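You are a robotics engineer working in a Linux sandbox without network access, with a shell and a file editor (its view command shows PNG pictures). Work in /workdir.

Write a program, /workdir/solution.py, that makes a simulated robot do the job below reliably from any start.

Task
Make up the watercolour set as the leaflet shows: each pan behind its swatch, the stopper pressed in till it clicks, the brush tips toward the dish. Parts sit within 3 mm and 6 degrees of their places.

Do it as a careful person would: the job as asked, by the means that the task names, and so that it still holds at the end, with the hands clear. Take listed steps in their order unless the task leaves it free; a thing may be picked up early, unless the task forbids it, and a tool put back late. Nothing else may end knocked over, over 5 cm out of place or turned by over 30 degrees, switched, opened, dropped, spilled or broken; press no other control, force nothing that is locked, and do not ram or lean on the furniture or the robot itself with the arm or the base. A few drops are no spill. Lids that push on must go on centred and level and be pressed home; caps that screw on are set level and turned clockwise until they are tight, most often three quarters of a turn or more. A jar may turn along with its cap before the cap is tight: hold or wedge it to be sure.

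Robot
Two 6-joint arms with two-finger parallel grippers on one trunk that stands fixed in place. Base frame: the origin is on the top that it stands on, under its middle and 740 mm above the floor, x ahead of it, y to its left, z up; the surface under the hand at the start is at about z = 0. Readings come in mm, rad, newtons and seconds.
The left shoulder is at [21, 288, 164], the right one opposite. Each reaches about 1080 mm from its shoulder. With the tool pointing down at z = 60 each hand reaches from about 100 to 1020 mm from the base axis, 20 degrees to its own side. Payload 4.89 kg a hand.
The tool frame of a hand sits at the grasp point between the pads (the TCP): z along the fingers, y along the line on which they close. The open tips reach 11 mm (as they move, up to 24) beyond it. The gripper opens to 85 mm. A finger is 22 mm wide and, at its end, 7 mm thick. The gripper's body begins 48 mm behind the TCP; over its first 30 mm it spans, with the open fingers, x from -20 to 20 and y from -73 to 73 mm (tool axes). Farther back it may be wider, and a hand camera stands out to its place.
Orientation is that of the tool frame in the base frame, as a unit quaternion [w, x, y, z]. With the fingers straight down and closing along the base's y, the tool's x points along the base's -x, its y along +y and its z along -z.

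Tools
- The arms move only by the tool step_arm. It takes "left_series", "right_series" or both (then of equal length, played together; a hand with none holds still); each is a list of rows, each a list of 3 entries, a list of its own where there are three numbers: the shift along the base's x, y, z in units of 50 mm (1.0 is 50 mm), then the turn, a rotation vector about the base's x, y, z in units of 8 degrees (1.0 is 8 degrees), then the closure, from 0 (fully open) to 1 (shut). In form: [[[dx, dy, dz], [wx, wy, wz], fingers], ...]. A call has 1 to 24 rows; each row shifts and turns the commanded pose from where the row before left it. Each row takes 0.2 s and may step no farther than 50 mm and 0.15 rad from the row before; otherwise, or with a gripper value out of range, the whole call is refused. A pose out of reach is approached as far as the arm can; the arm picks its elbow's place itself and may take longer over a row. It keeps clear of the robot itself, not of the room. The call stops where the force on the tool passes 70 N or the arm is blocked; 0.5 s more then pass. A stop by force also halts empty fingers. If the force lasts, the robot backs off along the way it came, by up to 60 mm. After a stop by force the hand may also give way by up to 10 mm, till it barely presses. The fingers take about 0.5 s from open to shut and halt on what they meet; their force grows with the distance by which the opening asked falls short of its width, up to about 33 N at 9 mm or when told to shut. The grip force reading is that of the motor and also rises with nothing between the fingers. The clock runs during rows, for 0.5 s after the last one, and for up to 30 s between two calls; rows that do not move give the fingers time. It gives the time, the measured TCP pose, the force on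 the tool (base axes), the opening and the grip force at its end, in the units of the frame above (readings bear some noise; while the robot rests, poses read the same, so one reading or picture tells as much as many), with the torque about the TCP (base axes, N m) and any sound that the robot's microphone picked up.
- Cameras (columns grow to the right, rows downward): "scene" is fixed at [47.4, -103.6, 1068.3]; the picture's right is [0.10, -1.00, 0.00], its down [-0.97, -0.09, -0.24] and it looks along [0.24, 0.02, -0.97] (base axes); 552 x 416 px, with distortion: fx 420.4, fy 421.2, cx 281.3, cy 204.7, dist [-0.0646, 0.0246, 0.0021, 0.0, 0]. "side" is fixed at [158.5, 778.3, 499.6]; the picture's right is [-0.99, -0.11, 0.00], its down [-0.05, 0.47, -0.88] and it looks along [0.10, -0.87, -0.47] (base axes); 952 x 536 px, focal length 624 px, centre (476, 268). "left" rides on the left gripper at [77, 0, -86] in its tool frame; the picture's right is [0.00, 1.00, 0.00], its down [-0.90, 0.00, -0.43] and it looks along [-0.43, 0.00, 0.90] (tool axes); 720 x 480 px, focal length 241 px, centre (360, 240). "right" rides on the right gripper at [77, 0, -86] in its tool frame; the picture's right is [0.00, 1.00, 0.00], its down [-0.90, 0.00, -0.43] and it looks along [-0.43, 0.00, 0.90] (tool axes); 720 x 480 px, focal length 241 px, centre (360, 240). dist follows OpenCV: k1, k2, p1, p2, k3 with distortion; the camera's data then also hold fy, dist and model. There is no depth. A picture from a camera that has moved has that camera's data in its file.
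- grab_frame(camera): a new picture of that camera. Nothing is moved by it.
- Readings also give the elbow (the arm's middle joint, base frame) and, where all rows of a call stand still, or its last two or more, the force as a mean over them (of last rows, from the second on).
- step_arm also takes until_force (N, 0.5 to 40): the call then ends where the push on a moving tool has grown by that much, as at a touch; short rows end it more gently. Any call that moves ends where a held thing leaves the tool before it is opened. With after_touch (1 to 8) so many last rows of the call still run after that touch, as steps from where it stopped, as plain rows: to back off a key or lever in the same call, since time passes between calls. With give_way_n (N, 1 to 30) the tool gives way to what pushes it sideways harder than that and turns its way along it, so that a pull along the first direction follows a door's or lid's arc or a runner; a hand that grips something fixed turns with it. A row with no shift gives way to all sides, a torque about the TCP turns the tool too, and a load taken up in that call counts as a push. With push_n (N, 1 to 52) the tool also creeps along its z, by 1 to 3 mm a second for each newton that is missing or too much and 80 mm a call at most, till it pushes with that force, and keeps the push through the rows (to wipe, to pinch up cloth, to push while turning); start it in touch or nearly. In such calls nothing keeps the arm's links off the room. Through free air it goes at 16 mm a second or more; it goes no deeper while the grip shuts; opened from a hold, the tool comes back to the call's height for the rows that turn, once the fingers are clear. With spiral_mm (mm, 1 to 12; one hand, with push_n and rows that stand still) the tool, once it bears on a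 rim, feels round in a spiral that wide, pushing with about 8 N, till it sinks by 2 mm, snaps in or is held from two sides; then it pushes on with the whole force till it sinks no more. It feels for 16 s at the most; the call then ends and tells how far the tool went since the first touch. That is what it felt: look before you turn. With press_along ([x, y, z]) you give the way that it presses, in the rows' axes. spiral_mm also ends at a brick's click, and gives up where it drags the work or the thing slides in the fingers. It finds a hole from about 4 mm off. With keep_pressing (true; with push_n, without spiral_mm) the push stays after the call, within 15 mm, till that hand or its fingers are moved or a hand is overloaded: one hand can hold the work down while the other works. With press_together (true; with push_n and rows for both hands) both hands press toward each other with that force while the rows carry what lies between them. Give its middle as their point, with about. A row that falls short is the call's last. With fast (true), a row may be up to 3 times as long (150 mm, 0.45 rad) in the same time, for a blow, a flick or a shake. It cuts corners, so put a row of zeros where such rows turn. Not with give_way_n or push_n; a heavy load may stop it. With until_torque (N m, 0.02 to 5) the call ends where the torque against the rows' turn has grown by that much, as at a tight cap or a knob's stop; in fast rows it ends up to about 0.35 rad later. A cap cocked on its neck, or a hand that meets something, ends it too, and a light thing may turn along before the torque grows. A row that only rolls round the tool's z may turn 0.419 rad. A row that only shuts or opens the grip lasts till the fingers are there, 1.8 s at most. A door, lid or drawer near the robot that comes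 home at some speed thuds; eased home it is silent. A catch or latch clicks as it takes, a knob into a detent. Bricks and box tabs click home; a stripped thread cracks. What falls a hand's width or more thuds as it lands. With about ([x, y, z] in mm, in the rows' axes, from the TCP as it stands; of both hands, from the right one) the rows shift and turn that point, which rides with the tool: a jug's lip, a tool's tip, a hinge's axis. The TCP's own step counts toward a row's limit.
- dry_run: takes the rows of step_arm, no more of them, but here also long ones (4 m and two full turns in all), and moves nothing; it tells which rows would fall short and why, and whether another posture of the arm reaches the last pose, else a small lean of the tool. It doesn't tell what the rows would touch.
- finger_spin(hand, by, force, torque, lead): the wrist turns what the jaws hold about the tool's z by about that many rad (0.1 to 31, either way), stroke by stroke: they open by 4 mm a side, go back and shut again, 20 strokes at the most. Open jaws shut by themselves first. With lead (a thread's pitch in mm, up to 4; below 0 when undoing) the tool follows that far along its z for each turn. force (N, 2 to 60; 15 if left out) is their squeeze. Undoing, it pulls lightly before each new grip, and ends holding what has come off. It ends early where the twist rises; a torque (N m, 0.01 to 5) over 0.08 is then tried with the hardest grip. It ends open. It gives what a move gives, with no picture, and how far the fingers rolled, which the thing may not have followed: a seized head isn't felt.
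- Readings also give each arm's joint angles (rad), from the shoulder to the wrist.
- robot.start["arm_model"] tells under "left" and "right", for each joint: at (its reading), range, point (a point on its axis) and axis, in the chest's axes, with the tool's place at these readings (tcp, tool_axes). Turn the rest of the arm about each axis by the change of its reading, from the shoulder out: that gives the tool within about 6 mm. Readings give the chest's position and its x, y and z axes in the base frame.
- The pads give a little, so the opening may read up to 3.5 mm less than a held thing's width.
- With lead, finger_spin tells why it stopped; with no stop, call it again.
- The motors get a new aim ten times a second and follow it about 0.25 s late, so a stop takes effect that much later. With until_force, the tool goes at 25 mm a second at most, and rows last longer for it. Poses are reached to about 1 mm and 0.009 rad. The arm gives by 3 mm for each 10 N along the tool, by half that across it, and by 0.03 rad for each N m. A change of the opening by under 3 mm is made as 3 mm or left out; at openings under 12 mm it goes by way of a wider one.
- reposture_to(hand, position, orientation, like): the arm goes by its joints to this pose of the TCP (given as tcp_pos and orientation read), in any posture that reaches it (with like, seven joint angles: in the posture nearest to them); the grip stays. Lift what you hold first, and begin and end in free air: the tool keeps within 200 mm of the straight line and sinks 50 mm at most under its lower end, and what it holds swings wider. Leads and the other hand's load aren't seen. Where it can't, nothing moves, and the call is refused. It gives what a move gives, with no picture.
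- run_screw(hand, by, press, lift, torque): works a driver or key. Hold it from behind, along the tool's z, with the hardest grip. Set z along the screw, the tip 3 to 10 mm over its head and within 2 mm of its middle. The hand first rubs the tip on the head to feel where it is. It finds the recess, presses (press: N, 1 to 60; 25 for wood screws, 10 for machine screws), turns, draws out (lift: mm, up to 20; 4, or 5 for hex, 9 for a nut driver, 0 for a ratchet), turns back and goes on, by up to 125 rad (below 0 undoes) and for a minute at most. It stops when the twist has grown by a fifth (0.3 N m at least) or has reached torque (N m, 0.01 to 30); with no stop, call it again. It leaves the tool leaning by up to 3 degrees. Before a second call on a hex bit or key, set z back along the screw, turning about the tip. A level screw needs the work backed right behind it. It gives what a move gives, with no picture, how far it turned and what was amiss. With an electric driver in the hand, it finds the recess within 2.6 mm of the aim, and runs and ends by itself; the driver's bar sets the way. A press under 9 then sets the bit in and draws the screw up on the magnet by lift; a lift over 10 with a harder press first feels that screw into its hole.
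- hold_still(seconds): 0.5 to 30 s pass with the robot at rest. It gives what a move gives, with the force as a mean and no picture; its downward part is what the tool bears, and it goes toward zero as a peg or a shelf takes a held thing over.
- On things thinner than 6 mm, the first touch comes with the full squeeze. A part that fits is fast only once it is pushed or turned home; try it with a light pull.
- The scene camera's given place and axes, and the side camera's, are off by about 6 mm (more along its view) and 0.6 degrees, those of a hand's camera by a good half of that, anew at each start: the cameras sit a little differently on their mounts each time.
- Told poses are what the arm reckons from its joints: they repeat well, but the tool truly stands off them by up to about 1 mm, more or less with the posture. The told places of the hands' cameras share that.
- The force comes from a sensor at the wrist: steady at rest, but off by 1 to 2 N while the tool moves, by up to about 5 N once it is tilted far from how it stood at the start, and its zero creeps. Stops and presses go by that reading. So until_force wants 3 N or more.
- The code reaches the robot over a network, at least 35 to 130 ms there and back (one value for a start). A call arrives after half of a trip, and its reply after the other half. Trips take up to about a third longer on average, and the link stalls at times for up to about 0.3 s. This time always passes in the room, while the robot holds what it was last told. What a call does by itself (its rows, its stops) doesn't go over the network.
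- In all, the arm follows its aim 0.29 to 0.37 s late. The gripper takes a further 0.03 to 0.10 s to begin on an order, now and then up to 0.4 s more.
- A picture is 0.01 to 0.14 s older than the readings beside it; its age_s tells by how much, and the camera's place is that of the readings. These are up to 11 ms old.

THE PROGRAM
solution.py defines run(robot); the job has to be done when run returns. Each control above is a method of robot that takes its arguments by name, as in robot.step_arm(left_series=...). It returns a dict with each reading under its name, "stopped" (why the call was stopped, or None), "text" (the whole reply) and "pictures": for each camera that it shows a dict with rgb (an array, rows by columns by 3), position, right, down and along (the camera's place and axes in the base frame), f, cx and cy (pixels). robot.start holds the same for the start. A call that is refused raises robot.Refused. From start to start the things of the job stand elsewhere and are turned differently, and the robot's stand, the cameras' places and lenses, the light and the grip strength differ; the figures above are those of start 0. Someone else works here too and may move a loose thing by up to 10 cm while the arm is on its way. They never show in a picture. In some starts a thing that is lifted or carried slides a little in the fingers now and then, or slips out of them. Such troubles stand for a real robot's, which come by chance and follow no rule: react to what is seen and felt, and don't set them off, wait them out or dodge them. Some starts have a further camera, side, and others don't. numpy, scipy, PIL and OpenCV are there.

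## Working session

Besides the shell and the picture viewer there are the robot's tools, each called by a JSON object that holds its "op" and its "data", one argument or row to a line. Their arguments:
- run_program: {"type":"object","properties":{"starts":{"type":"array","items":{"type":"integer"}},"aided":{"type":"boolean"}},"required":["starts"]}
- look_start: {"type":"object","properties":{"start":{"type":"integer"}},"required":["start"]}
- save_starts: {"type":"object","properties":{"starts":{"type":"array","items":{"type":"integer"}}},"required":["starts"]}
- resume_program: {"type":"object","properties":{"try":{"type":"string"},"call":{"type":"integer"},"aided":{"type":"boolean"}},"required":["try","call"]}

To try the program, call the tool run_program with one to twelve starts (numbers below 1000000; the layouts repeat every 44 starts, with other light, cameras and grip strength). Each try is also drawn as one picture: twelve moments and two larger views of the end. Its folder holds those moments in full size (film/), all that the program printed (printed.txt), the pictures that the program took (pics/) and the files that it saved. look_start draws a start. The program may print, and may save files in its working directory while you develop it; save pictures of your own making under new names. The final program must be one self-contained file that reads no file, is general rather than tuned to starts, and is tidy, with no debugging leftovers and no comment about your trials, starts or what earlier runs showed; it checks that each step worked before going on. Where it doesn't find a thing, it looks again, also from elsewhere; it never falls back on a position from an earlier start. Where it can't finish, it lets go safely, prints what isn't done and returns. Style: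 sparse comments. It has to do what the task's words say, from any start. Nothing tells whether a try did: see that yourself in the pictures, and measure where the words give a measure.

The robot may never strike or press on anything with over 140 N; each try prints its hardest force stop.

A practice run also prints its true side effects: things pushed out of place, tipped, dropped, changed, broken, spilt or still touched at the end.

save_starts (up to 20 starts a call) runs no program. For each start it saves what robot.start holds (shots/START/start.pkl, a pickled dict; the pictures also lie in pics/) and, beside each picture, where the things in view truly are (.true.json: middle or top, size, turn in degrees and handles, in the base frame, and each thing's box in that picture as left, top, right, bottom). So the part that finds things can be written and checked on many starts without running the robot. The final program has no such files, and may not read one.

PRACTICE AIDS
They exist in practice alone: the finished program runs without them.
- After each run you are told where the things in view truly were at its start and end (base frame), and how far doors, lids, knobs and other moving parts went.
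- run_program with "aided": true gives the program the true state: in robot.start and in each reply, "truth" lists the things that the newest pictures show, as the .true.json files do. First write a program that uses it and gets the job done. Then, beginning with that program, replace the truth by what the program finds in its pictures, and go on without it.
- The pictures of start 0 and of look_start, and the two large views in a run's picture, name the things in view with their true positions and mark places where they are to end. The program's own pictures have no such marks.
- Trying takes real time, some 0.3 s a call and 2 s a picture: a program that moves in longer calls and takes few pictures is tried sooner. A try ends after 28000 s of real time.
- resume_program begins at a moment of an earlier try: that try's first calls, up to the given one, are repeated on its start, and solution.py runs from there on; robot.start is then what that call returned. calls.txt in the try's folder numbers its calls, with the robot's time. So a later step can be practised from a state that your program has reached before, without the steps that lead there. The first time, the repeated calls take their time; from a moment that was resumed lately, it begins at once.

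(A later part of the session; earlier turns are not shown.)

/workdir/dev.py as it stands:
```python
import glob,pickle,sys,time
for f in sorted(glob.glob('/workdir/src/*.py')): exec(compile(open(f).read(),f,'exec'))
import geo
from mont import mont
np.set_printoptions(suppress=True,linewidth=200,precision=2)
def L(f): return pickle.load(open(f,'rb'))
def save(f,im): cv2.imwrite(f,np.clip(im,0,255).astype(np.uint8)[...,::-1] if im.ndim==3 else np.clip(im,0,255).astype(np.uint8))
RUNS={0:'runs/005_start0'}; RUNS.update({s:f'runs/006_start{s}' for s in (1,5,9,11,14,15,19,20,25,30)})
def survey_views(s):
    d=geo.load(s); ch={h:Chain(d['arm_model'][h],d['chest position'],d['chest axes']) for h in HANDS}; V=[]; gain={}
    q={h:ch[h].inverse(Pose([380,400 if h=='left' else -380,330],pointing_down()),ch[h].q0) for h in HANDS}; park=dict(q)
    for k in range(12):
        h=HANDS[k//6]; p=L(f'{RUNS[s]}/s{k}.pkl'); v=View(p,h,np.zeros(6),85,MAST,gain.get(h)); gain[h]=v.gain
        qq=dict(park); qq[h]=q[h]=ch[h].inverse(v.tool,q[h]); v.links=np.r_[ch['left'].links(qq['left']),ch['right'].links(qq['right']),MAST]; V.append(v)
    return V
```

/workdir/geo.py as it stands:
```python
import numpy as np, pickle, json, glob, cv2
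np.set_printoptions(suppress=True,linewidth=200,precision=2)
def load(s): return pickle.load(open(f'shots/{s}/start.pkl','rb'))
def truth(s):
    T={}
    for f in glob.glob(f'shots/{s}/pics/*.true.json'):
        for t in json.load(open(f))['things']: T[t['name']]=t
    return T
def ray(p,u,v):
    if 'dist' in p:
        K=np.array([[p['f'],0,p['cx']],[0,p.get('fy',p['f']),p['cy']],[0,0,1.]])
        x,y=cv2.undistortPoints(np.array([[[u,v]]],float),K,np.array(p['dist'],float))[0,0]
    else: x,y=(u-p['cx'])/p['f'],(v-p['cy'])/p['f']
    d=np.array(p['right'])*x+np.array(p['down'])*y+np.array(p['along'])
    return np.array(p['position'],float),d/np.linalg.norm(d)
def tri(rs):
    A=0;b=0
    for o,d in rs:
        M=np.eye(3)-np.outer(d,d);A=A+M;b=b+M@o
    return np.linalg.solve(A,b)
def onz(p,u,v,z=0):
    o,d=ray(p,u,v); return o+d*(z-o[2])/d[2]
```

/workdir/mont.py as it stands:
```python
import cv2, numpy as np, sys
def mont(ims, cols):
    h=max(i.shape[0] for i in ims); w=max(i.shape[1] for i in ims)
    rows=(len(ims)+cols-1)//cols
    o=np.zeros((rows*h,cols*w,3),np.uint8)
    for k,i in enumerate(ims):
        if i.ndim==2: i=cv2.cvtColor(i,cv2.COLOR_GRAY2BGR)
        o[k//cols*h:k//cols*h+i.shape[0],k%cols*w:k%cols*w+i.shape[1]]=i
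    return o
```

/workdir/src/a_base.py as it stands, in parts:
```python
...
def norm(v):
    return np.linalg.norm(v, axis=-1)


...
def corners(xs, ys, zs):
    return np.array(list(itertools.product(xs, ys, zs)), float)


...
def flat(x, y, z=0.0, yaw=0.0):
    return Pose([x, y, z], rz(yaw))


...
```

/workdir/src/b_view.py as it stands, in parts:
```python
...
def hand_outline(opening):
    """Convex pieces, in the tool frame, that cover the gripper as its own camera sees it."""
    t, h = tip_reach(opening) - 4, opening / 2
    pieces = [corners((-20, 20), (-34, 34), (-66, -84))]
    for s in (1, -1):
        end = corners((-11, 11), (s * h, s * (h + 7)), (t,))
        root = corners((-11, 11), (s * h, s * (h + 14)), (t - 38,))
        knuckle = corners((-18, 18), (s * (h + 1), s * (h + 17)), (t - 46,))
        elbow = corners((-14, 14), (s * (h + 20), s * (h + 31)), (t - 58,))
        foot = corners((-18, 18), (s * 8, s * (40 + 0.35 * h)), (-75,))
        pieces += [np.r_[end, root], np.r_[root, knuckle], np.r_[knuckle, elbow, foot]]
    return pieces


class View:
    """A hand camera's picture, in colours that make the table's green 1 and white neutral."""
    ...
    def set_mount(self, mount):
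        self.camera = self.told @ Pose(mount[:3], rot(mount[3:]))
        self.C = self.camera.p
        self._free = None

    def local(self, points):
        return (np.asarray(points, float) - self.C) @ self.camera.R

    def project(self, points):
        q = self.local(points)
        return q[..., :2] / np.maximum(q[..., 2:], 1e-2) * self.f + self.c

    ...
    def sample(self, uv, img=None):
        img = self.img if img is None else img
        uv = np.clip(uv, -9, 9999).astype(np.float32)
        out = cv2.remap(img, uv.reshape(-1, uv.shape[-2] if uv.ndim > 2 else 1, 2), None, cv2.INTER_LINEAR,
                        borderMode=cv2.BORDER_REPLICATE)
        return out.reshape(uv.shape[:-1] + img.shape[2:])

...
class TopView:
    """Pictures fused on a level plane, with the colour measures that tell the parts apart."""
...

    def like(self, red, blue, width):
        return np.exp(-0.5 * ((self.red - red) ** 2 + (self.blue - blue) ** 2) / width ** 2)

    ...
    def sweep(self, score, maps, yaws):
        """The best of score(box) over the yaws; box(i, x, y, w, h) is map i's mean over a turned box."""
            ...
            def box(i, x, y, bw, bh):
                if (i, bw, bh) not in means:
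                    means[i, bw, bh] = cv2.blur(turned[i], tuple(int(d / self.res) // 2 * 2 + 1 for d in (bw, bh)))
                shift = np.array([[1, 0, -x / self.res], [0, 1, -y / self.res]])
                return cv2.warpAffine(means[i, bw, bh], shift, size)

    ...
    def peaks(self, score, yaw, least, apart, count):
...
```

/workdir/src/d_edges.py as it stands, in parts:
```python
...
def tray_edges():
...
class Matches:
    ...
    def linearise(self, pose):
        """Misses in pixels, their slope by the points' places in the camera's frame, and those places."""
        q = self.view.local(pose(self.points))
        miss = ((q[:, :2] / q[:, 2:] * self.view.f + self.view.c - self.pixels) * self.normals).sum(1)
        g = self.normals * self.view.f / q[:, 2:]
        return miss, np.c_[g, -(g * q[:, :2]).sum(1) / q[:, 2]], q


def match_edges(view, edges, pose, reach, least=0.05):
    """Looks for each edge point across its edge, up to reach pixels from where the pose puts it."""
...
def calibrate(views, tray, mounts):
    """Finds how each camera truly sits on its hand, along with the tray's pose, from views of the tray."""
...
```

View /workdir/v/a.png

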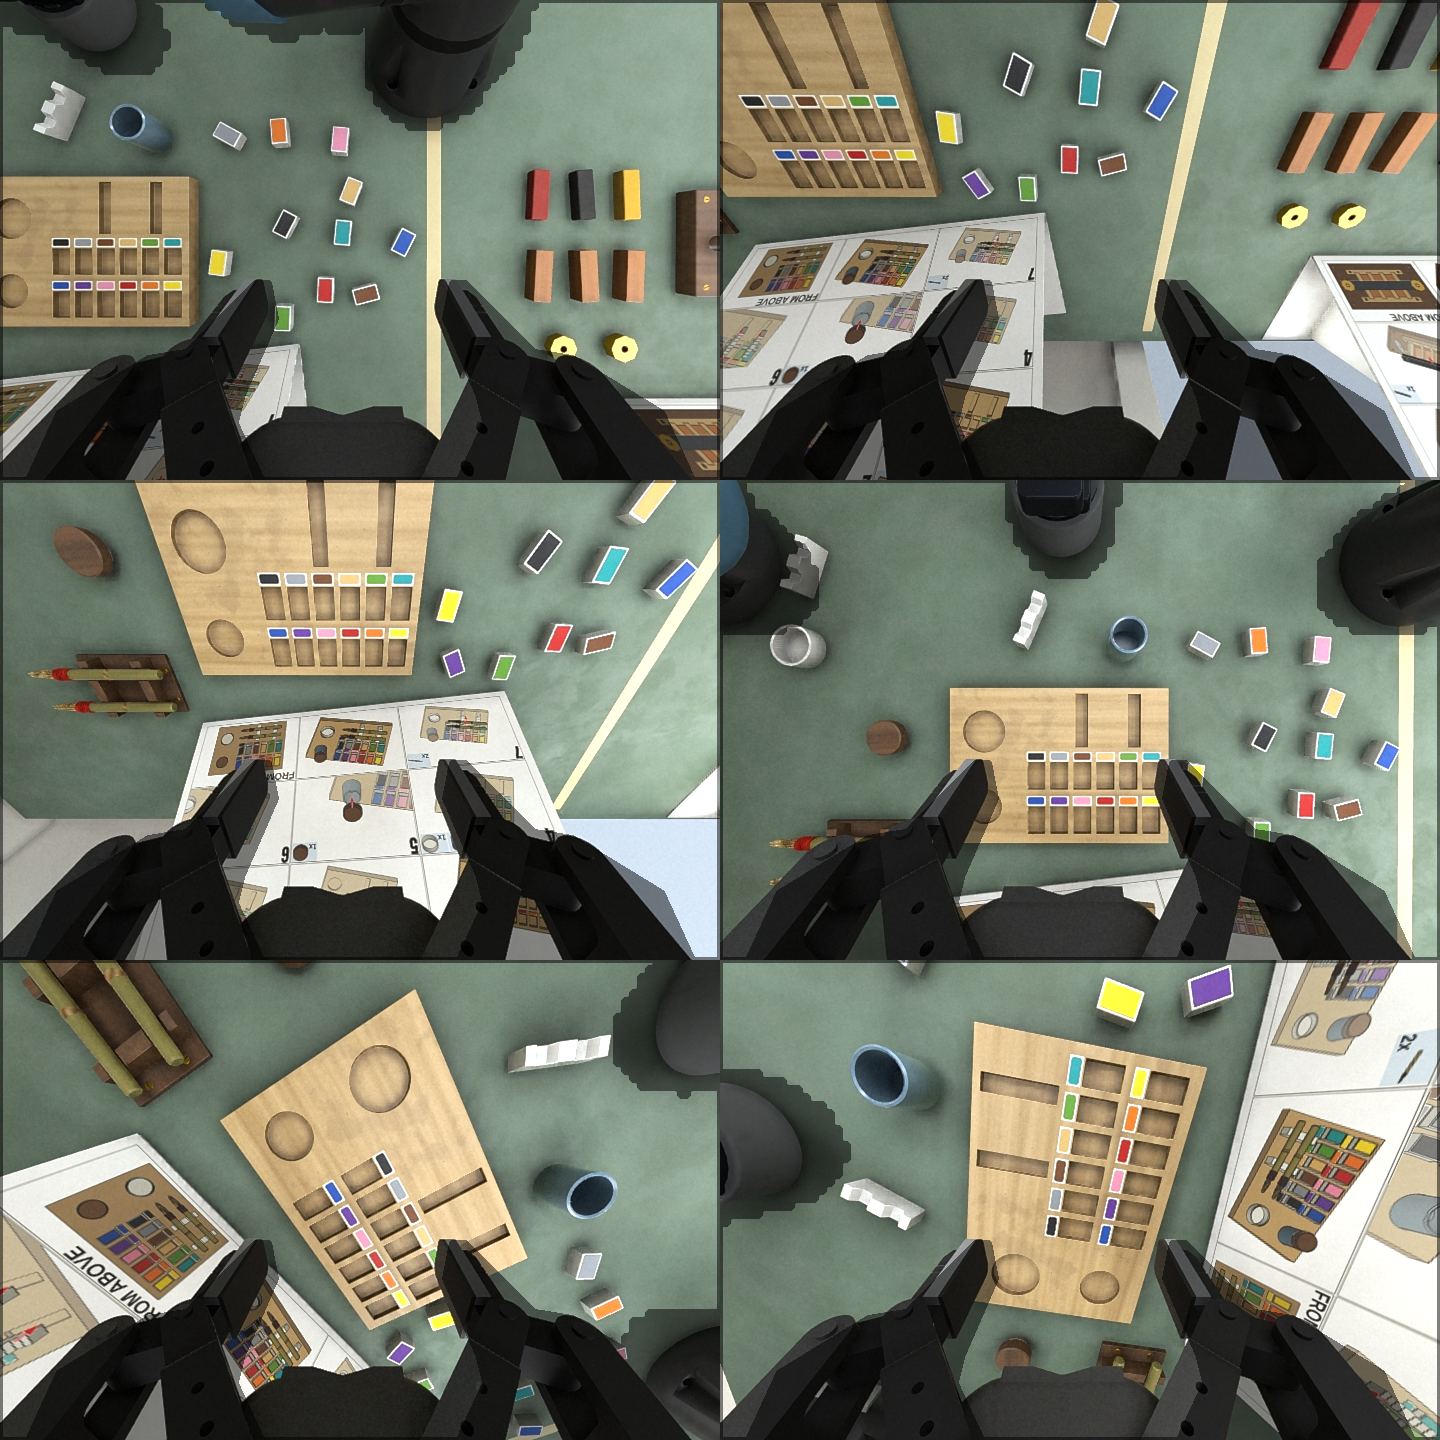

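```bash
cd /workdir && cat > t1.py <<'E'
exec(open('dev.py').read())
ims=[]
def show(v):
    im=np.clip(v.img*150,0,255); im=255*(im/255)**0.6; im=im.astype(np.uint8).copy()
    cs,_=cv2.findContours((v.free<0.5).astype(np.uint8),cv2.RETR_LIST,cv2.CHAIN_APPROX_NONE)
    cv2.drawContours(im,cs,-1,(255,0,0),1); return im[220:]
for g in (0,25,45,65,75,100):
    p=L(f'runs/004_start0/grip{g}.pkl'); v=View(p,'left',np.array([1.35,-6.51,-.46,-.0054,-.0012,.004]),85.2*(1-g/100),MAST); ims.append(show(v))
V=survey_views(19); ims+= [show(V[0]),show(V[7])]
save('v/a.png',mont(ims,2))
E
python t1.py; cat exp2.py | head -40
```

```text
def run(robot):
    b=Bot(robot)
    b.move('left',[400,250,330],ori(),hold=2)
    b.move('right',[330,-420,420],ori(),hold=2)
    TL=np.array([583,244.5,263.7]);TR=np.array([639,-167,264.5]);BL=np.array([427,220,7.5]);BR=np.array([493,-192.7,6])
    n=np.array([-0.84,-0.13,0.52])
    def pt(a,c): return (TL*(1-a)+TR*a)*(1-c)+(BL*(1-a)+BR*a)*c
    b.move('left',[400,-100,330],ori())
    k=0
    for a,c,dist,pitch in [(0.82,0.72,140,33),(0.82,0.74,135,33),(0.81,0.76,135,33),(0.82,0.66,122,15),(0.83,0.68,122,15),(0.5,0.66,122,15),(0.5,0.72,135,33),(0.18,0.72,135,33),(0.5,0.45,135,33),(0.82,0.45,135,33)]:
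        b.cam_to('left',pt(a,c)+n*dist,8.5,pitch,hold=2); b.shot('left',f'leaf{k}'); k+=1
    b.cam_to('left',[300,-55,300],0,-25.5,hold=2); b.shot('left','tray0')
    k=1
    for c,yaw,pitch in [([330,-55,200],0,-25.5),([350,-10,140],0,-25.5),([350,-130,140],0,-25.5),([260,-130,140],0,-25.5),([260,-10,140],0,-25.5),([250,-55,160],0,0),
                        ([300,-130,170],90,0),([300,-50,140],90,0),([300,-50,260],90,0),([300,20,170],-90,0),([300,-70,140],-90,0),([300,-55,260],-90,0),([330,-55,260],-160,0),([330,-55,260],-80,0),([300,-55,260],0,0)]:
        b.cam_to('left',c,yaw,pitch,hold=2); b.shot('left',f'tray{k}'); k+=1
    k=0
    for c,yaw,pitch in [([260,-232,160],0,-25.5),([200,-210,125],-28,0),([190,-200,135],-28,10),([300,-160,135],-110,0),([315,-300,135],-90,0),([260,-330,145],-90,0),([400,-300,160],0,-25.5),([340,-300,140],0,0),([410,-220,150],-90,0)]:
        b.cam_to('left',c,yaw,pitch,hold=2); b.shot('left',f'parts{k}'); k+=1
    b.move('left',[300,-200,250],ori(-45))
    b.cam_to('left',[220,0,330],0,-40,hold=2); b.shot('left','mast0')
    b.move('left',[250,250,200],ori(0),hold=2)
    for g in [0,0.25,0.45,0.55,0.65,0.75,0.85,1]:
        b.move('left',g=g,hold=3); b.shot('left',f'grip{int(g*100)}')
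    b.move('left',[250,250,100],ori(90),g=0.5,hold=2)
    for d in [[0,0,0],[0,0,0],[0.3,0,0],[0.3,0,0],[0.3,0,0],[1,0,0],[0,1,0],[0,-0.5,0],[0,0,-1],[0,0,-5],[0,0,-5],[0,0,-5],[0,0,-20],[0,0,20],[0,0,0],[0,0,0]]:
        p0,R0=b.pose('left')
        b.call(left_series=[[list(np.array(d)/50),[0,0,0],0.5]])
        p1,R1=b.pose('left')
        print(d,p1,p1-p0,np.degrees((R1*R0.inv()).as_rotvec()),b.st['t'],b.st['left_joint angles'])
```

View /workdir/v/a.png

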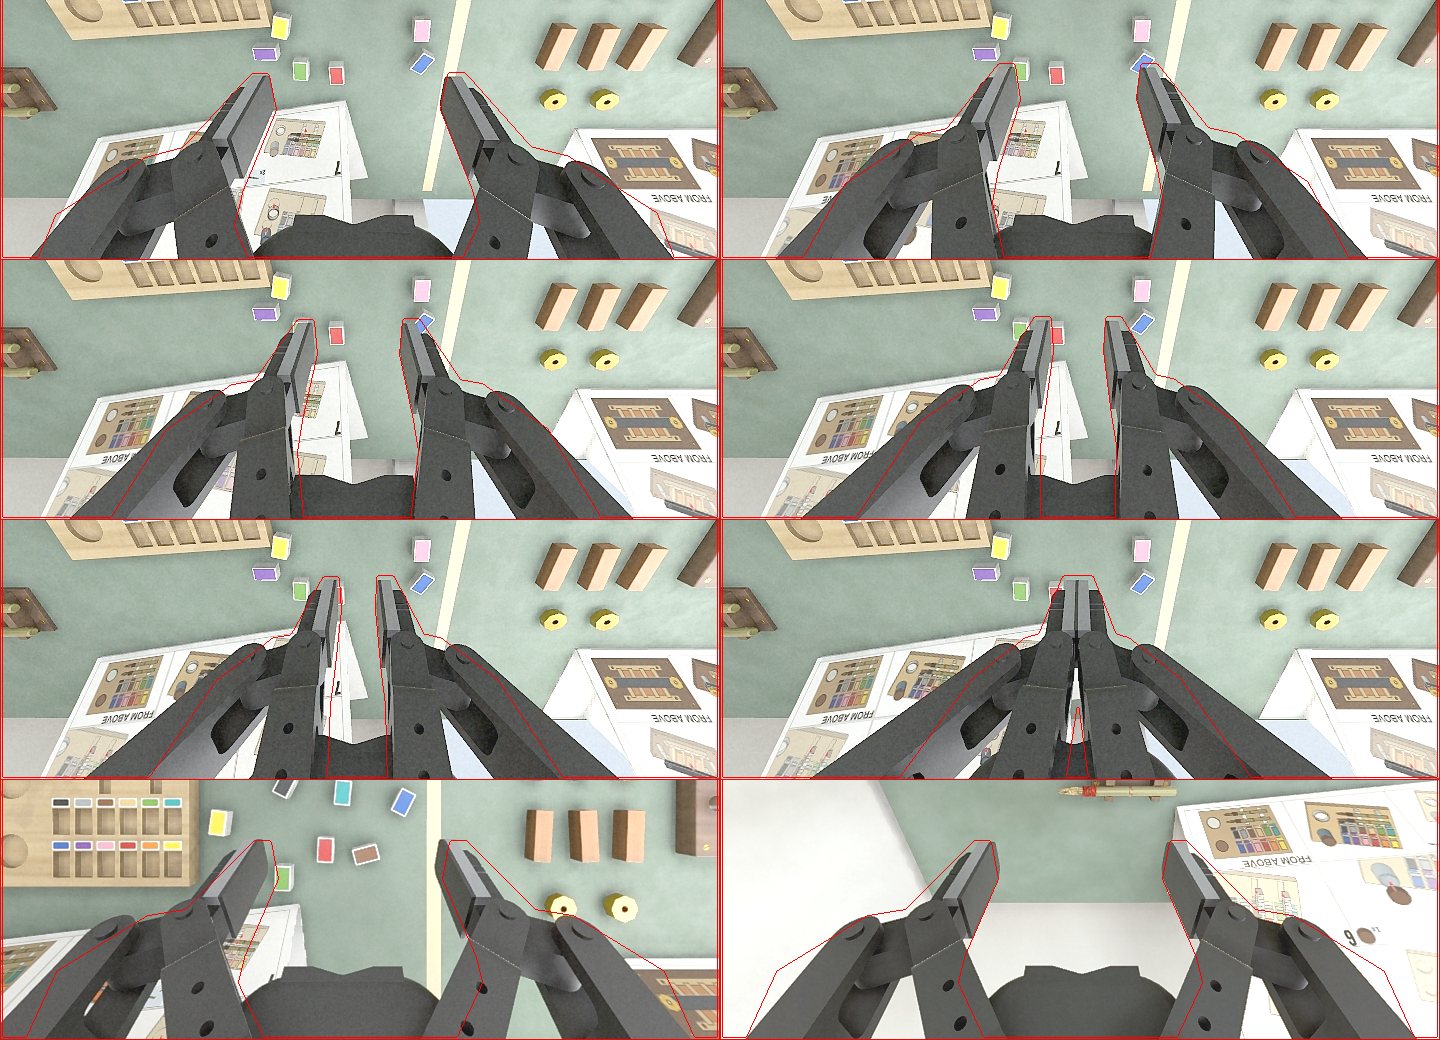

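```bash
cd /workdir && python - <<'E'
s=open('src/b_view.py').read()
s=s.replace("pieces = [corners((-20, 20), (-34, 34), (-66, -84))]","pieces = [corners((-20, 20), (-40, 40), (-50, -84))]")
s=s.replace("(s * (h + 1), s * (h + 17)), (t - 46,))","(s * (h - 1), s * (h + 19)), (t - 46,))")
s=s.replace("(s * (h + 20), s * (h + 31)), (t - 58,))","(s * (h + 20), s * (h + 33)), (t - 53,))")
s=s.replace("(s * 8, s * (40 + 0.35 * h)), (-75,))","(s * 4, s * (62 + 0.3 * h)), (-75,))")
open('src/b_view.py','w').write(s)
E
python t1.py
cat > t2.py <<'E'
exec(open('dev.py').read())
for s in RUNS:
    V=survey_views(s); T=TopView(V,(0,-500,700,500),18,4)
    m=(T.red>0.15)&(T.red<0.5)&(T.blue<-0.25)&(T.light>0)
    n,lab,st,c=cv2.connectedComponentsWithStats(m.astype(np.uint8)); k=1+st[1:,4].argmax(); mm=lab==k
    print(s,st[k,4]*16,[np.percentile(x[mm],[10,50,90]) for x in (T.red,T.blue,T.light)])
E
python t2.py
```

```text
0 7696 [array([0.15, 0.16, 0.18]), array([-0.34, -0.32, -0.29]), array([0.06, 0.18, 0.26])]
1 11632 [array([0.15, 0.16, 0.18]), array([-0.34, -0.31, -0.28]), array([0.08, 0.23, 0.34])]
5 8832 [array([0.15, 0.16, 0.18]), array([-0.35, -0.33, -0.3 ]), array([0.04, 0.16, 0.28])]
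9 16064 [array([0.15, 0.17, 0.18]), array([-0.35, -0.32, -0.3 ]), array([0.07, 0.22, 0.3 ])]
11 9264 [array([0.15, 0.17, 0.18]), array([-0.35, -0.33, -0.3 ]), array([0.06, 0.19, 0.3 ])]
14 10832 [array([0.15, 0.17, 0.18]), array([-0.34, -0.31, -0.27]), array([0.08, 0.3 , 0.41])]
15 16896 [array([0.15, 0.17, 0.19]), array([-0.35, -0.31, -0.28]), array([0.06, 0.24, 0.36])]
19 7920 [array([0.15, 0.16, 0.18]), array([-0.35, -0.32, -0.3 ]), array([0.07, 0.21, 0.31])]
20 11072 [array([0.15, 0.16, 0.18]), array([-0.35, -0.32, -0.3 ]), array([0.03, 0.16, 0.27])]
25 10512 [array([0.15, 0.16, 0.18]), array([-0.35, -0.32, -0.29]), array([0.05, 0.18, 0.27])]
30 16592 [array([0.16, 0.17, 0.18]), array([-0.34, -0.32, -0.29]), array([0.06, 0.17, 0.29])]
```

View /workdir/v/a.png

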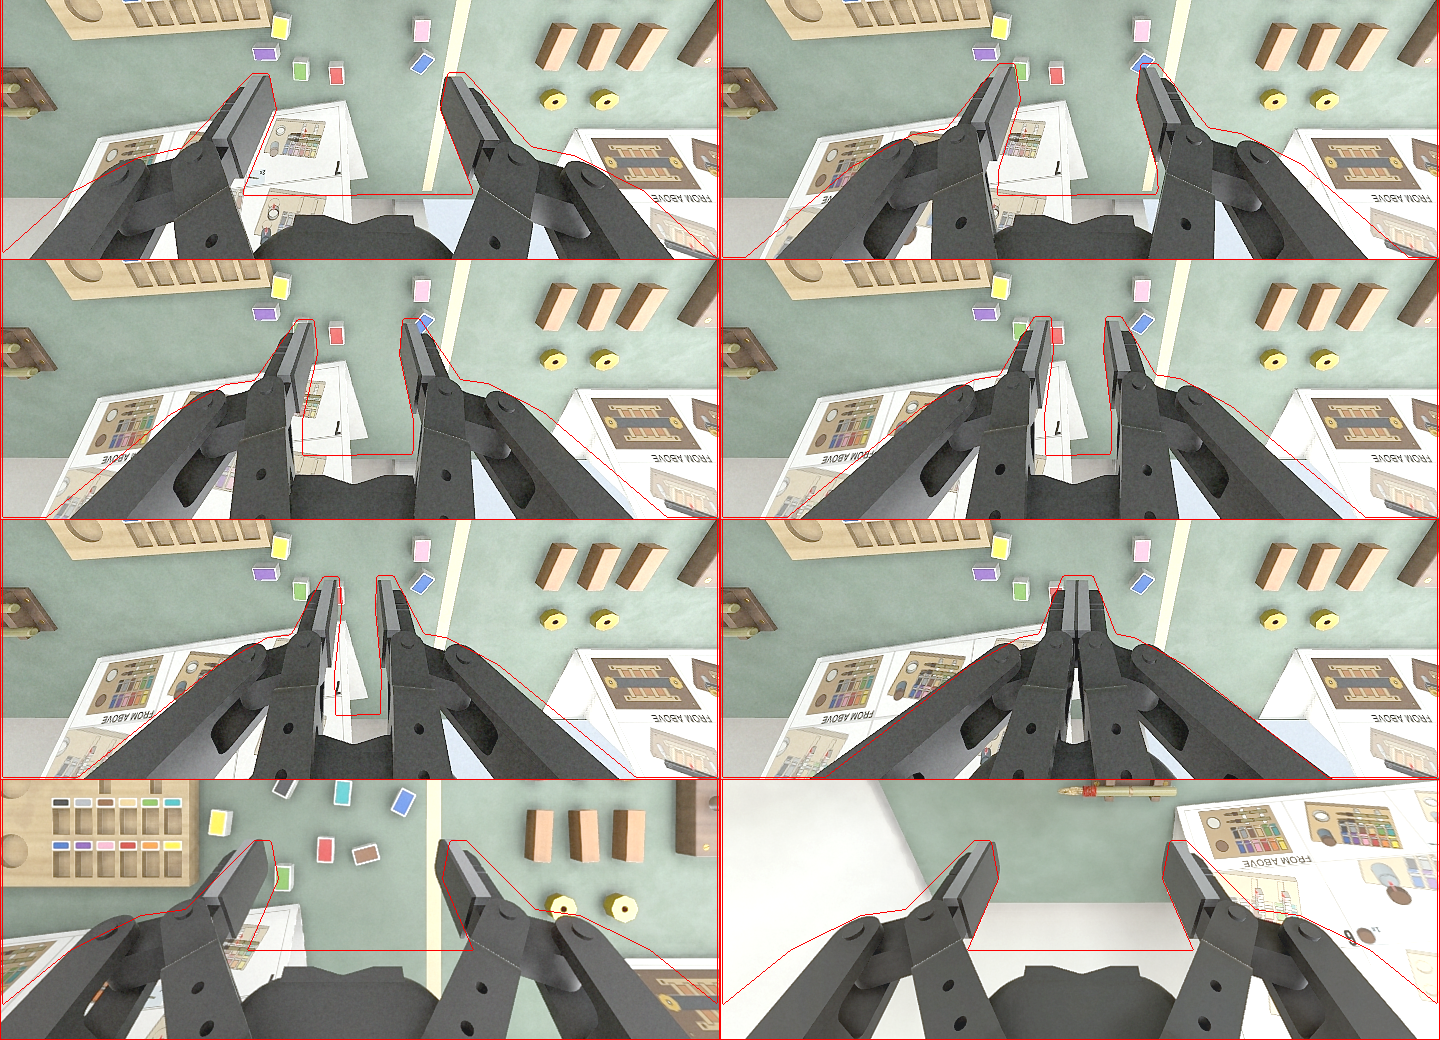

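```bash
cd /workdir && cat > src/e_find.py <<'E'
def swatch_colours(views, tray):
    spots = np.array([[(x + dx, y + SWATCH_OFFSET + dy, TRAY_TOP) for dx in (-5, 0, 5) for dy in (-1, 1)]
                      for x, y in WELLS])
    return np.array([mean_colour(views, tray(s)) for s in spots])


def mean_colour(views, points):
    total, weight = np.zeros(3), 1e-12
    for v in views:
        uv = v.project(points)
        w = (v.sample(uv, v.free) > 0.99) * (v.local(points)[:, 2] > 20) / (norm(points - v.C) / 200) ** 6
        total, weight = total + w @ np.log(v.sample(uv)), weight + w.sum()
    return total / weight


def find_tray(views):
    top = TopView(views, (0, -480, 720, 480), TRAY_TOP, 5)
    wood = top.like(0.16, -0.32, 0.09).astype(np.float32)
    w, h, _ = TRAY_SIZE
    score, yaw = top.sweep(lambda box: 2 * box(0, 0, 0, w, h) - 1.5 * box(0, 0, 0, w + 40, h + 40), [wood],
                           np.radians(np.arange(0, 180, 4)))
    for _, x, y, yaw in top.peaks(score, yaw, 0.3, 100, 1):
        bare = np.array([(u, v, TRAY_TOP) for u in range(-110, 30, 9) for v in (-35, -42)])
        both = [flat(x, y, 0, yaw), flat(x, y, 0, yaw + PI)]
        return max(both, key=lambda tray: top.at(wood, tray(bare)).mean())
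    return None


E
python - <<'E'
s=open('/workdir/src/b_view.py').read()
s=s.replace("""    def like(self, red""","""    def at(self, img, points):
        xy = ((np.asarray(points)[..., :2] - self.origin) / self.res).astype(np.float32)
        return cv2.remap(img.astype(np.float32), xy.reshape(1, -1, 2), None, cv2.INTER_LINEAR).reshape(xy.shape[:-1])

    def like(self, red""")
open('/workdir/src/b_view.py','w').write(s)
E
cat > t2.py <<'E'
exec(open('dev.py').read())
out={}
for s in RUNS:
    V=survey_views(s); t0=time.time(); tr=find_tray(V); t1=time.time()
    tr2,m=calibrate(V,tr,{h:np.zeros(6) for h in HANDS}); t2=time.time()
    M=[match_edges(v,tray_edges(),tr2,2) for v in V]; 
    res=[(round(float(np.median(np.abs(x.linearise(tr2)[0]))),2),len(x.points)) for x in M if len(x.points)>50]
    print(s,tr.p[:2],round(np.degrees(tr.yaw)),tr2.p[:2],round(np.degrees(tr2.yaw),2),[np.r_[m[h][:3],np.degrees(m[h][3:])] for h in HANDS],round(t1-t0,2),round(t2-t1,2)); print('   ',res)
    out[s]=(tr2.p,tr2.yaw,m)
pickle.dump(out,open('cal.pkl','wb'))
E
python t2.py
```

```text
0 [305. -50.] -88 [305.11 -49.42] -89.97 [array([ 1.31, -5.69, -0.91,  0.49,  0.1 , -0.14]), array([ 1.2 , -0.74,  1.29, -0.07, -0.25, -0.49])] 0.06 0.2
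    [(0.25, 520), (0.15, 458), (0.14, 638), (0.15, 586), (0.11, 624), (0.21, 618), (0.41, 628), (0.31, 542), (0.3, 594), (0.33, 591), (0.31, 596), (0.35, 617)]
1 [255.   0.] -88 [254.77  -0.63] -89.98 [array([ 0.25, -2.69, -1.99,  0.3 , -0.1 ,  0.03]), array([ 4.39, -1.75, -1.35,  0.13, -0.38, -0.43])] 0.07 0.19
    [(0.15, 583), (0.15, 452), (0.13, 513), (0.49, 606), (0.19, 586), (0.11, 602), (0.22, 555), (0.18, 311), (0.11, 513), (0.21, 596), (0.16, 617), (0.16, 589)]
5 [305.  45.] -88 [304.42  49.14] -90.01 [array([ 3.37,  1.85, -4.5 , -0.23, -0.34,  0.04]), array([ 3.62,  4.42, -7.73,  0.16, -0.02,  0.28])] 0.06 0.19
    [(0.21, 617), (0.15, 570), (0.17, 595), (0.3, 523), (0.2, 496), (0.21, 617), (0.34, 418), (0.13, 342), (0.11, 596), (0.23, 455), (0.32, 619), (0.37, 474)]
9 [355. -50.] -92 [354.57 -48.84] -90.04 [array([ 0.33, -0.07, -3.37,  0.36,  0.29, -0.  ]), array([-5.06, -1.87, -3.84,  0.3 , -0.07,  0.11])] 0.06 0.19
    [(0.21, 501), (0.13, 545), (0.17, 638), (0.18, 475), (0.2, 623), (0.14, 551), (0.19, 570), (0.24, 624), (0.15, 638), (0.16, 493), (0.29, 561), (0.11, 594)]
11 [305.   0.] -88 [304.66   0.67] -89.98 [array([-0.17,  1.77,  3.38,  0.04,  0.13, -0.1 ]), array([2.65, 2.04, 8.89, 0.18, 0.54, 0.01])] 0.06 0.22
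    [(0.18, 566), (0.21, 522), (0.23, 588), (0.28, 590), (0.16, 593), (0.11, 621), (0.29, 543), (0.35, 442), (0.23, 582), (0.35, 542), (0.26, 616), (0.26, 610)]
14 [255.   0.] -88 [254.8   0.7] -89.99 [array([-0.44, -0.73, -2.51,  0.03,  0.2 ,  0.14]), array([ 0.54,  0.42, -5.44, -0.02,  0.14,  0.26])] 0.07 0.21
    [(0.14, 590), (0.1, 444), (0.4, 512), (0.13, 599), (0.23, 590), (0.49, 601), (0.32, 579), (0.41, 342), (0.25, 514), (0.51, 581), (0.32, 613), (0.44, 593)]
15 [305.  50.] -92 [304.41  50.68] -90.01 [array([-3.28, -0.51,  2.48,  0.46,  0.19, -0.3 ]), array([-3.24,  1.82, -1.15, -0.19, -0.04,  0.13])] 0.06 0.19
    [(0.41, 627), (0.3, 564), (0.3, 595), (0.44, 536), (0.39, 547), (0.19, 619), (0.26, 381), (0.21, 297), (0.21, 588), (0.17, 493), (0.23, 620), (0.17, 552)]
19 [305.   0.] -88 [305.5    0.73] -89.95 [array([ 4.99,  0.7 , -0.25, -0.2 ,  0.05, -0.05]), array([-1.15, -1.13, -3.68, -0.27,  0.32, -0.11])] 0.06 0.19
    [(0.15, 574), (0.1, 519), (0.17, 588), (0.2, 572), (0.14, 589), (0.29, 624), (0.3, 578), (0.28, 467), (0.49, 596), (0.25, 537), (0.28, 614), (0.2, 609)]
20 [305. -50.] -92 [304.7  -50.43] -90.0 [array([-3.4 ,  2.78,  0.25, -0.22, -0.22,  0.02]), array([ 0.84,  2.07, -1.76,  0.03, -0.23,  0.23])] 0.06 0.19
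    [(0.21, 523), (0.21, 476), (0.13, 588), (0.18, 567), (0.15, 618), (0.16, 584), (0.17, 626), (0.21, 556), (0.16, 588), (0.25, 589), (0.19, 579), (0.15, 615)]
25 [310. -55.] -88 [304.75 -49.35] -89.97 [array([ 2.82, -5.19,  2.87,  0.49,  0.24,  0.13]), array([ 1.54, -2.28, -3.71,  0.01,  0.29,  0.57])] 0.06 0.18
    [(0.29, 516), (0.3, 450), (0.23, 596), (0.31, 583), (0.31, 623), (0.37, 619), (0.16, 630), (0.1, 568), (0.16, 598), (0.22, 586), (0.27, 591), (0.15, 623)]
30 [355.  50.] -88 [355.39  50.8 ] -90.03 [array([-1.29,  4.  ,  3.36,  0.16,  0.01,  0.18]), array([-0.56, -1.44,  6.04, -0.15,  0.46,  0.03])] 0.06 0.18
    [(0.15, 514), (0.13, 622), (0.12, 638), (0.2, 414), (0.11, 508), (0.12, 603), (0.15, 381), (0.13, 409), (0.1, 638), (0.17, 441), (0.1, 625), (0.1, 594)]
```

```bash
cd /workdir && tail -30 runs/004_start0/printed.txt; tail -8 runs/004_start0/calls.txt | cut -c1-400; python - <<'E'
import pickle
d=pickle.load(open('shots/0/start.pkl','rb'))
print(d['text'][:1500] if 'text' in d else d.keys())
print(d['arm_model']['left'])
E
```

```text
left to [ 417. -300.   54.] err [-0.2  0.8  0.8] [-0.23  0.    0.11] t 83.5 pics [] F [-0.1, -0.2, 0.1] open 85.2 0.1
left to [ 410. -297.   64.] err [-0.5 -0.6  0.2] [ 0.   -0.32 -0.08] t 87.3 pics [] F [-0.3, -0.5, 0.0] open 85.2 0.0
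left to [ 300. -200.  250.] err [ 0.5  0.6 -0.2] [-0.11  0.04  0.08] t 89.4 pics [] F [0.4, -0.5, -0.1] open 85.2 0.0
left to [223.71   0.   214.63] err [-0.51 -0.6   0.67] [ 0.11  0.24 -0.04] t 92.2 pics [] F [0.3, -0.1, -0.9] open 85.2 0.0
left to [250. 250. 200.] err [ 0.  -0.1 -0.9] [-0.11  0.   -0.23] t 94.9 pics [] F [0.2, 0.2, -0.4] open 85.2 0.2
left to [250.  249.9 199.1] err [0. 0. 0.] [0. 0. 0.] t 96.5 pics [] F [-0.2, 0.3, -0.5] open 85.2 0.1
left to [250.  249.9 199.1] err [0. 0. 0.] [0. 0. 0.] t 98.4 pics [] F [0.0, 0.2, -0.4] open 64.4 0.1
left to [250.  249.9 199.1] err [ 0.   0.  -0.1] [0. 0. 0.] t 100.3 pics [] F [-0.1, 0.1, -0.3] open 47.2 0.0
left to [250.  249.9 199. ] err [0. 0. 0.] [0. 0. 0.] t 102.2 pics [] F [-0.1, 0.3, -0.4] open 38.4 0.1
left to [250.  249.9 199. ] err [0. 0. 0.] [0. 0. 0.] t 104.1 pics [] F [0.0, 0.1, -0.6] open 29.2 0.1
left to [250.  249.9 199. ] err [0. 0. 0.] [0. 0. 0.] t 106.0 pics [] F [0.0, 0.2, -0.4] open 21.2 0.1
left to [250.  249.9 199. ] err [0. 0. 0.] [0. 0. 0.] t 107.9 pics [] F [0.1, 0.2, -0.6] open 12.4 0.2
left to [250.  249.9 199. ] err [0. 0. 0.] [0. 0. 0.] t 109.8 pics [] F [0.0, 0.2, -0.3] open 0.0 24.6
left to [250. 250. 100.] err [0.6 0.4 1.3] [ 0.16 -0.16  0.16] t 113.6 pics [] F [0.0, 0.1, 0.1] open 43.2 0.0
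[0, 0, 0] [250.6 250.4 101.3] [0. 0. 0.] [0. 0. 0.] 114.5 [0.18, -0.581, 0.0, 2.618, 2.04, 1.576, 1.752]
[0, 0, 0] [250.6 250.4 101.3] [0. 0. 0.] [0. 0. 0.] 115.5 [0.18, -0.581, 0.0, 2.618, 2.04, 1.576, 1.752]
[0.3, 0, 0] [250.6 250.4 101.3] [0. 0. 0.] [0. 0. 0.] 116.5 [0.18, -0.581, 0.0, 2.618, 2.04, 1.574, 1.752]
[0.3, 0, 0] [250.6 250.4 101.3] [0. 0. 0.] [0. 0. 0.] 117.5 [0.18, -0.581, 0.0, 2.618, 2.04, 1.576, 1.752]
[0.3, 0, 0] [251.3 250.5 101.3] [0.7 0.1 0. ] [0. 0. 0.] 118.5 [0.178, -0.578, 0.0, 2.616, 2.042, 1.576, 1.752]
[1, 0, 0] [252.1 250.3 101.5] [ 0.8 -0.2  0.2] [0. 0. 0.] 119.5 [0.178, -0.574, 0.0, 2.616, 2.044, 1.576, 1.751]
[0, 1, 0] [252.1 251.6 101.2] [ 0.   1.3 -0.3] [0. 0. 0.] 120.5 [0.173, -0.578, 0.0, 2.618, 2.042, 1.574, 1.747]
[0, -0.5, 0] [252.2 250.8 101.3] [ 0.1 -0.8  0.1] [0. 0. 0.] 121.5 [0.176, -0.576, 0.0, 2.616, 2.044, 1.576, 1.751]
[0, 0, -1] [252.1 250.9 100.1] [-0.1  0.1 -1.2] [0. 0. 0.] 122.5 [0.176, -0.574, 0.0, 2.62, 2.047, 1.576, 1.751]
[0, 0, -5] [252.2 250.8  95.3] [ 0.1 -0.1 -4.8] [0. 0. 0.] 123.5 [0.176, -0.562, 0.0, 2.628, 2.07, 1.576, 1.751]
[0, 0, -5] [252.  250.7  90.4] [-0.2 -0.1 -4.9] [0. 0. 0.] 124.5 [0.176, -0.552, 0.0, 2.639, 2.091, 1.576, 1.751]
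[0, 0, -5] [252.2 250.8  84.9] [ 0.2  0.1 -5.5] [0. 0. 0.] 125.5 [0.176, -0.538, 0.0, 2.651, 2.115, 1.576, 1.751]
[0, 0, -20] [252.  250.8  65.6] [ -0.2   0.  -19.3] [0. 0. 0.] 126.4 [0.176, -0.482, 0.0, 2.69, 2.21, 1.576, 1.751]
[0, 0, 20] [251.8 250.8  85.2] [-0.2  0.  19.6] [-0.    0.16  0.  ] 127.4 [0.175, -0.538, 0.0, 2.649, 2.112, 1.574, 1.747]
[0, 0, 0] [251.9 250.9  85.1] [ 0.1  0.1 -0.1] [-0.08  0.08  0.  ] 128.4 [0.173, -0.536, 0.0, 2.648, 2.11, 1.573, 1.747]
[0, 0, 0] [251.9 250.9  85.1] [0. 0. 0.] [0. 0. 0.] 129.4 [0.173, -0.536, 0.0, 2.648, 2.11, 1.573, 1.747]
104 122.5 s step_arm
105 123.5 s step_arm
106 124.5 s step_arm
107 125.5 s step_arm
108 126.4 s step_arm
109 127.4 s step_arm
110 128.4 s step_arm
111 129.4 s step_arm
t: 0.0
left_tcp_pos: [543.9, 136.9, 308.1]
left_orientation: [0.0, 0.0, 1.0, 0.0]
left_contact_force: [0.0, 0.0, 0.0]
left_moment: [0.0, 0.0, 0.0]
left_opening: 85.2
left_grip_force: 0.1
left_joint angles: [0.288, 0.127, 0.0, 1.534, 1.662, 1.571, 0.288]
left_elbow: [110.1, 398.0, 585.9]
right_tcp_pos: [513.0, -226.5, 288.6]
right_orientation: [0.0, 0.0, 1.0, 0.001]
right_contact_force: [0.0, 0.0, 0.0]
right_moment: [0.0, 0.0, 0.0]
right_opening: 85.2
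right_grip_force: 0.1
right_joint angles: [0.127, -0.031, 0.0, 1.752, 1.719, 1.569, 0.127]
right_elbow: [46.1, -414.9, 588.9]
chest position: [0.0, 0.1, 163.8]
chest axes: [[1.0, 0.0, 0.0], [0.0, 1.0, 0.0], [0.0, 0.0, 1.0]]
{'at': [0.28763, 0.12758, 0.0, 1.53362, 1.66086, 1.57027, 0.2878], 'range': [[-2.96706, 2.96706], [-1.65806, 1.95477], [0.0, 0.0], [0.03491, 2.86234], [-1.15192, 4.76475], [-2.96706, 2.96706], [-3.05433, 3.05433]], 'point': [[60.0, 420.0, 0.0], [20.8, 287.7, 0.0], [20.8, 287.7, 0.0], [109.9, 397.9, 421.6], [484.2, 287.2, 386.2], [448.2, 165.4, 386.2], [544.0, 137.0, 286.1]], 'axis': [[0.0, 0.0, -1.0], [0.2837, 0.9589, 0.0], [0.0, 0.0, 0.0], [0.2837, 0.9589, 0.0], [-0.2837, -0.9589, 0.0], [0.9589, -0.2837, -0.0004], [0.0005, 0.0005, 1.0]], 'slides': [False, False, False, False, False, False, False], 'tcp': [543.9, 136.9, 144.1], 'tool_axes': [[-1.0, -0.0002, 0.0005], [-0.0002, 1.0, -0.0005], [-0.0005, -0.0005, -1.0]]}
```

```bash
cd /workdir && cat >> dev.py <<'E'
def cal_views(s):
    V=survey_views(s); p,yaw,m=L('cal.pkl')[s]
    for v in V: v.set_mount(m[v.hand])
    return V,flat(p[0],p[1],0,yaw),m
def img_of(T): return np.clip(T.rgb*120,0,255).astype(np.uint8)[::-1].copy()
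E
cat > t3.py <<'E'
exec(open('dev.py').read())
ims=[]
for s in (0,14,20,30):
    V,tr,m=cal_views(s); T=TopView(V,(0,-60,600,480),15,0.8); ims.append(img_of(T))
save('v/a.png',mont(ims,2))
E
python t3.py
```

```text
(no output)
```

View /workdir/v/a.png

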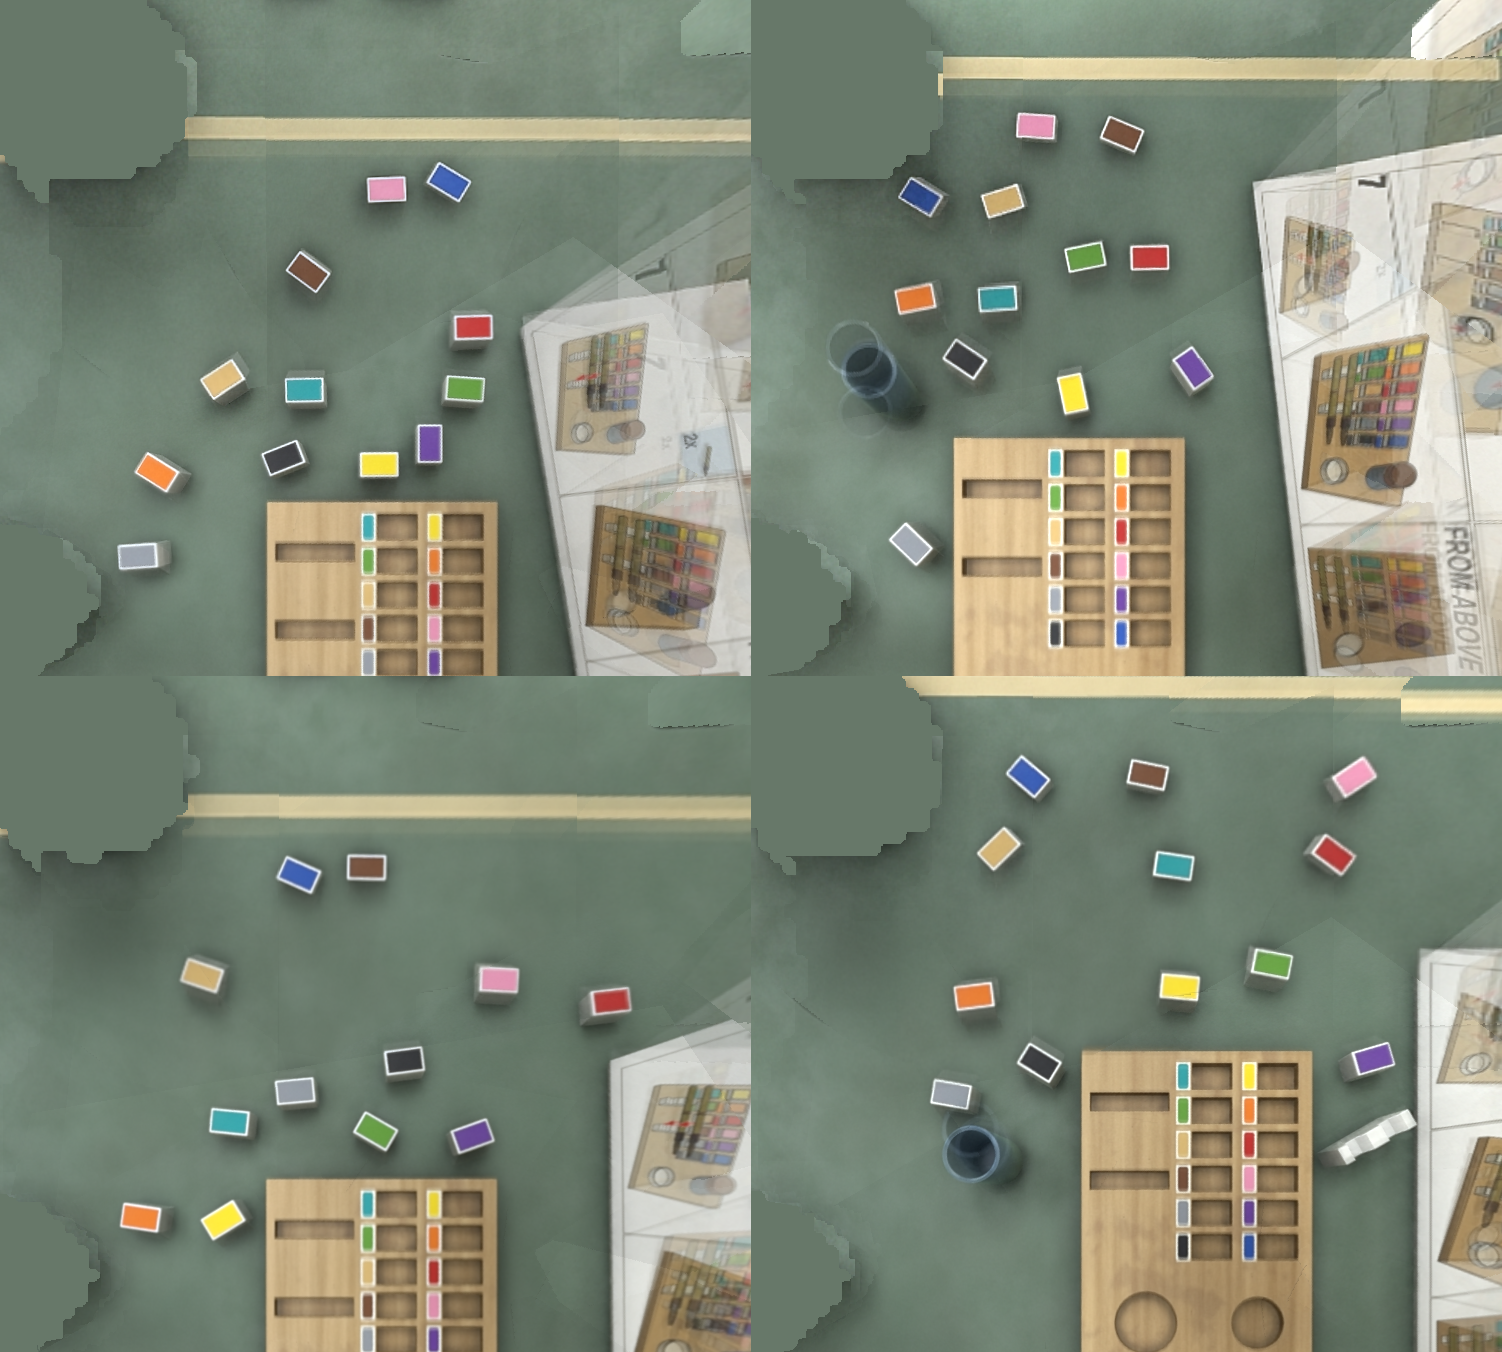

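```bash
cd /workdir && cat > t3.py <<'E'
exec(open('dev.py').read())
ims=[]
for s in (0,9,11,15,19,25):
    V,tr,m=cal_views(s); T=TopView(V,(0,-560,620,120),22,1.1); ims.append(img_of(T))
save('v/a.png',mont(ims,3))
E
python t3.py
```

```text
(no output)
```

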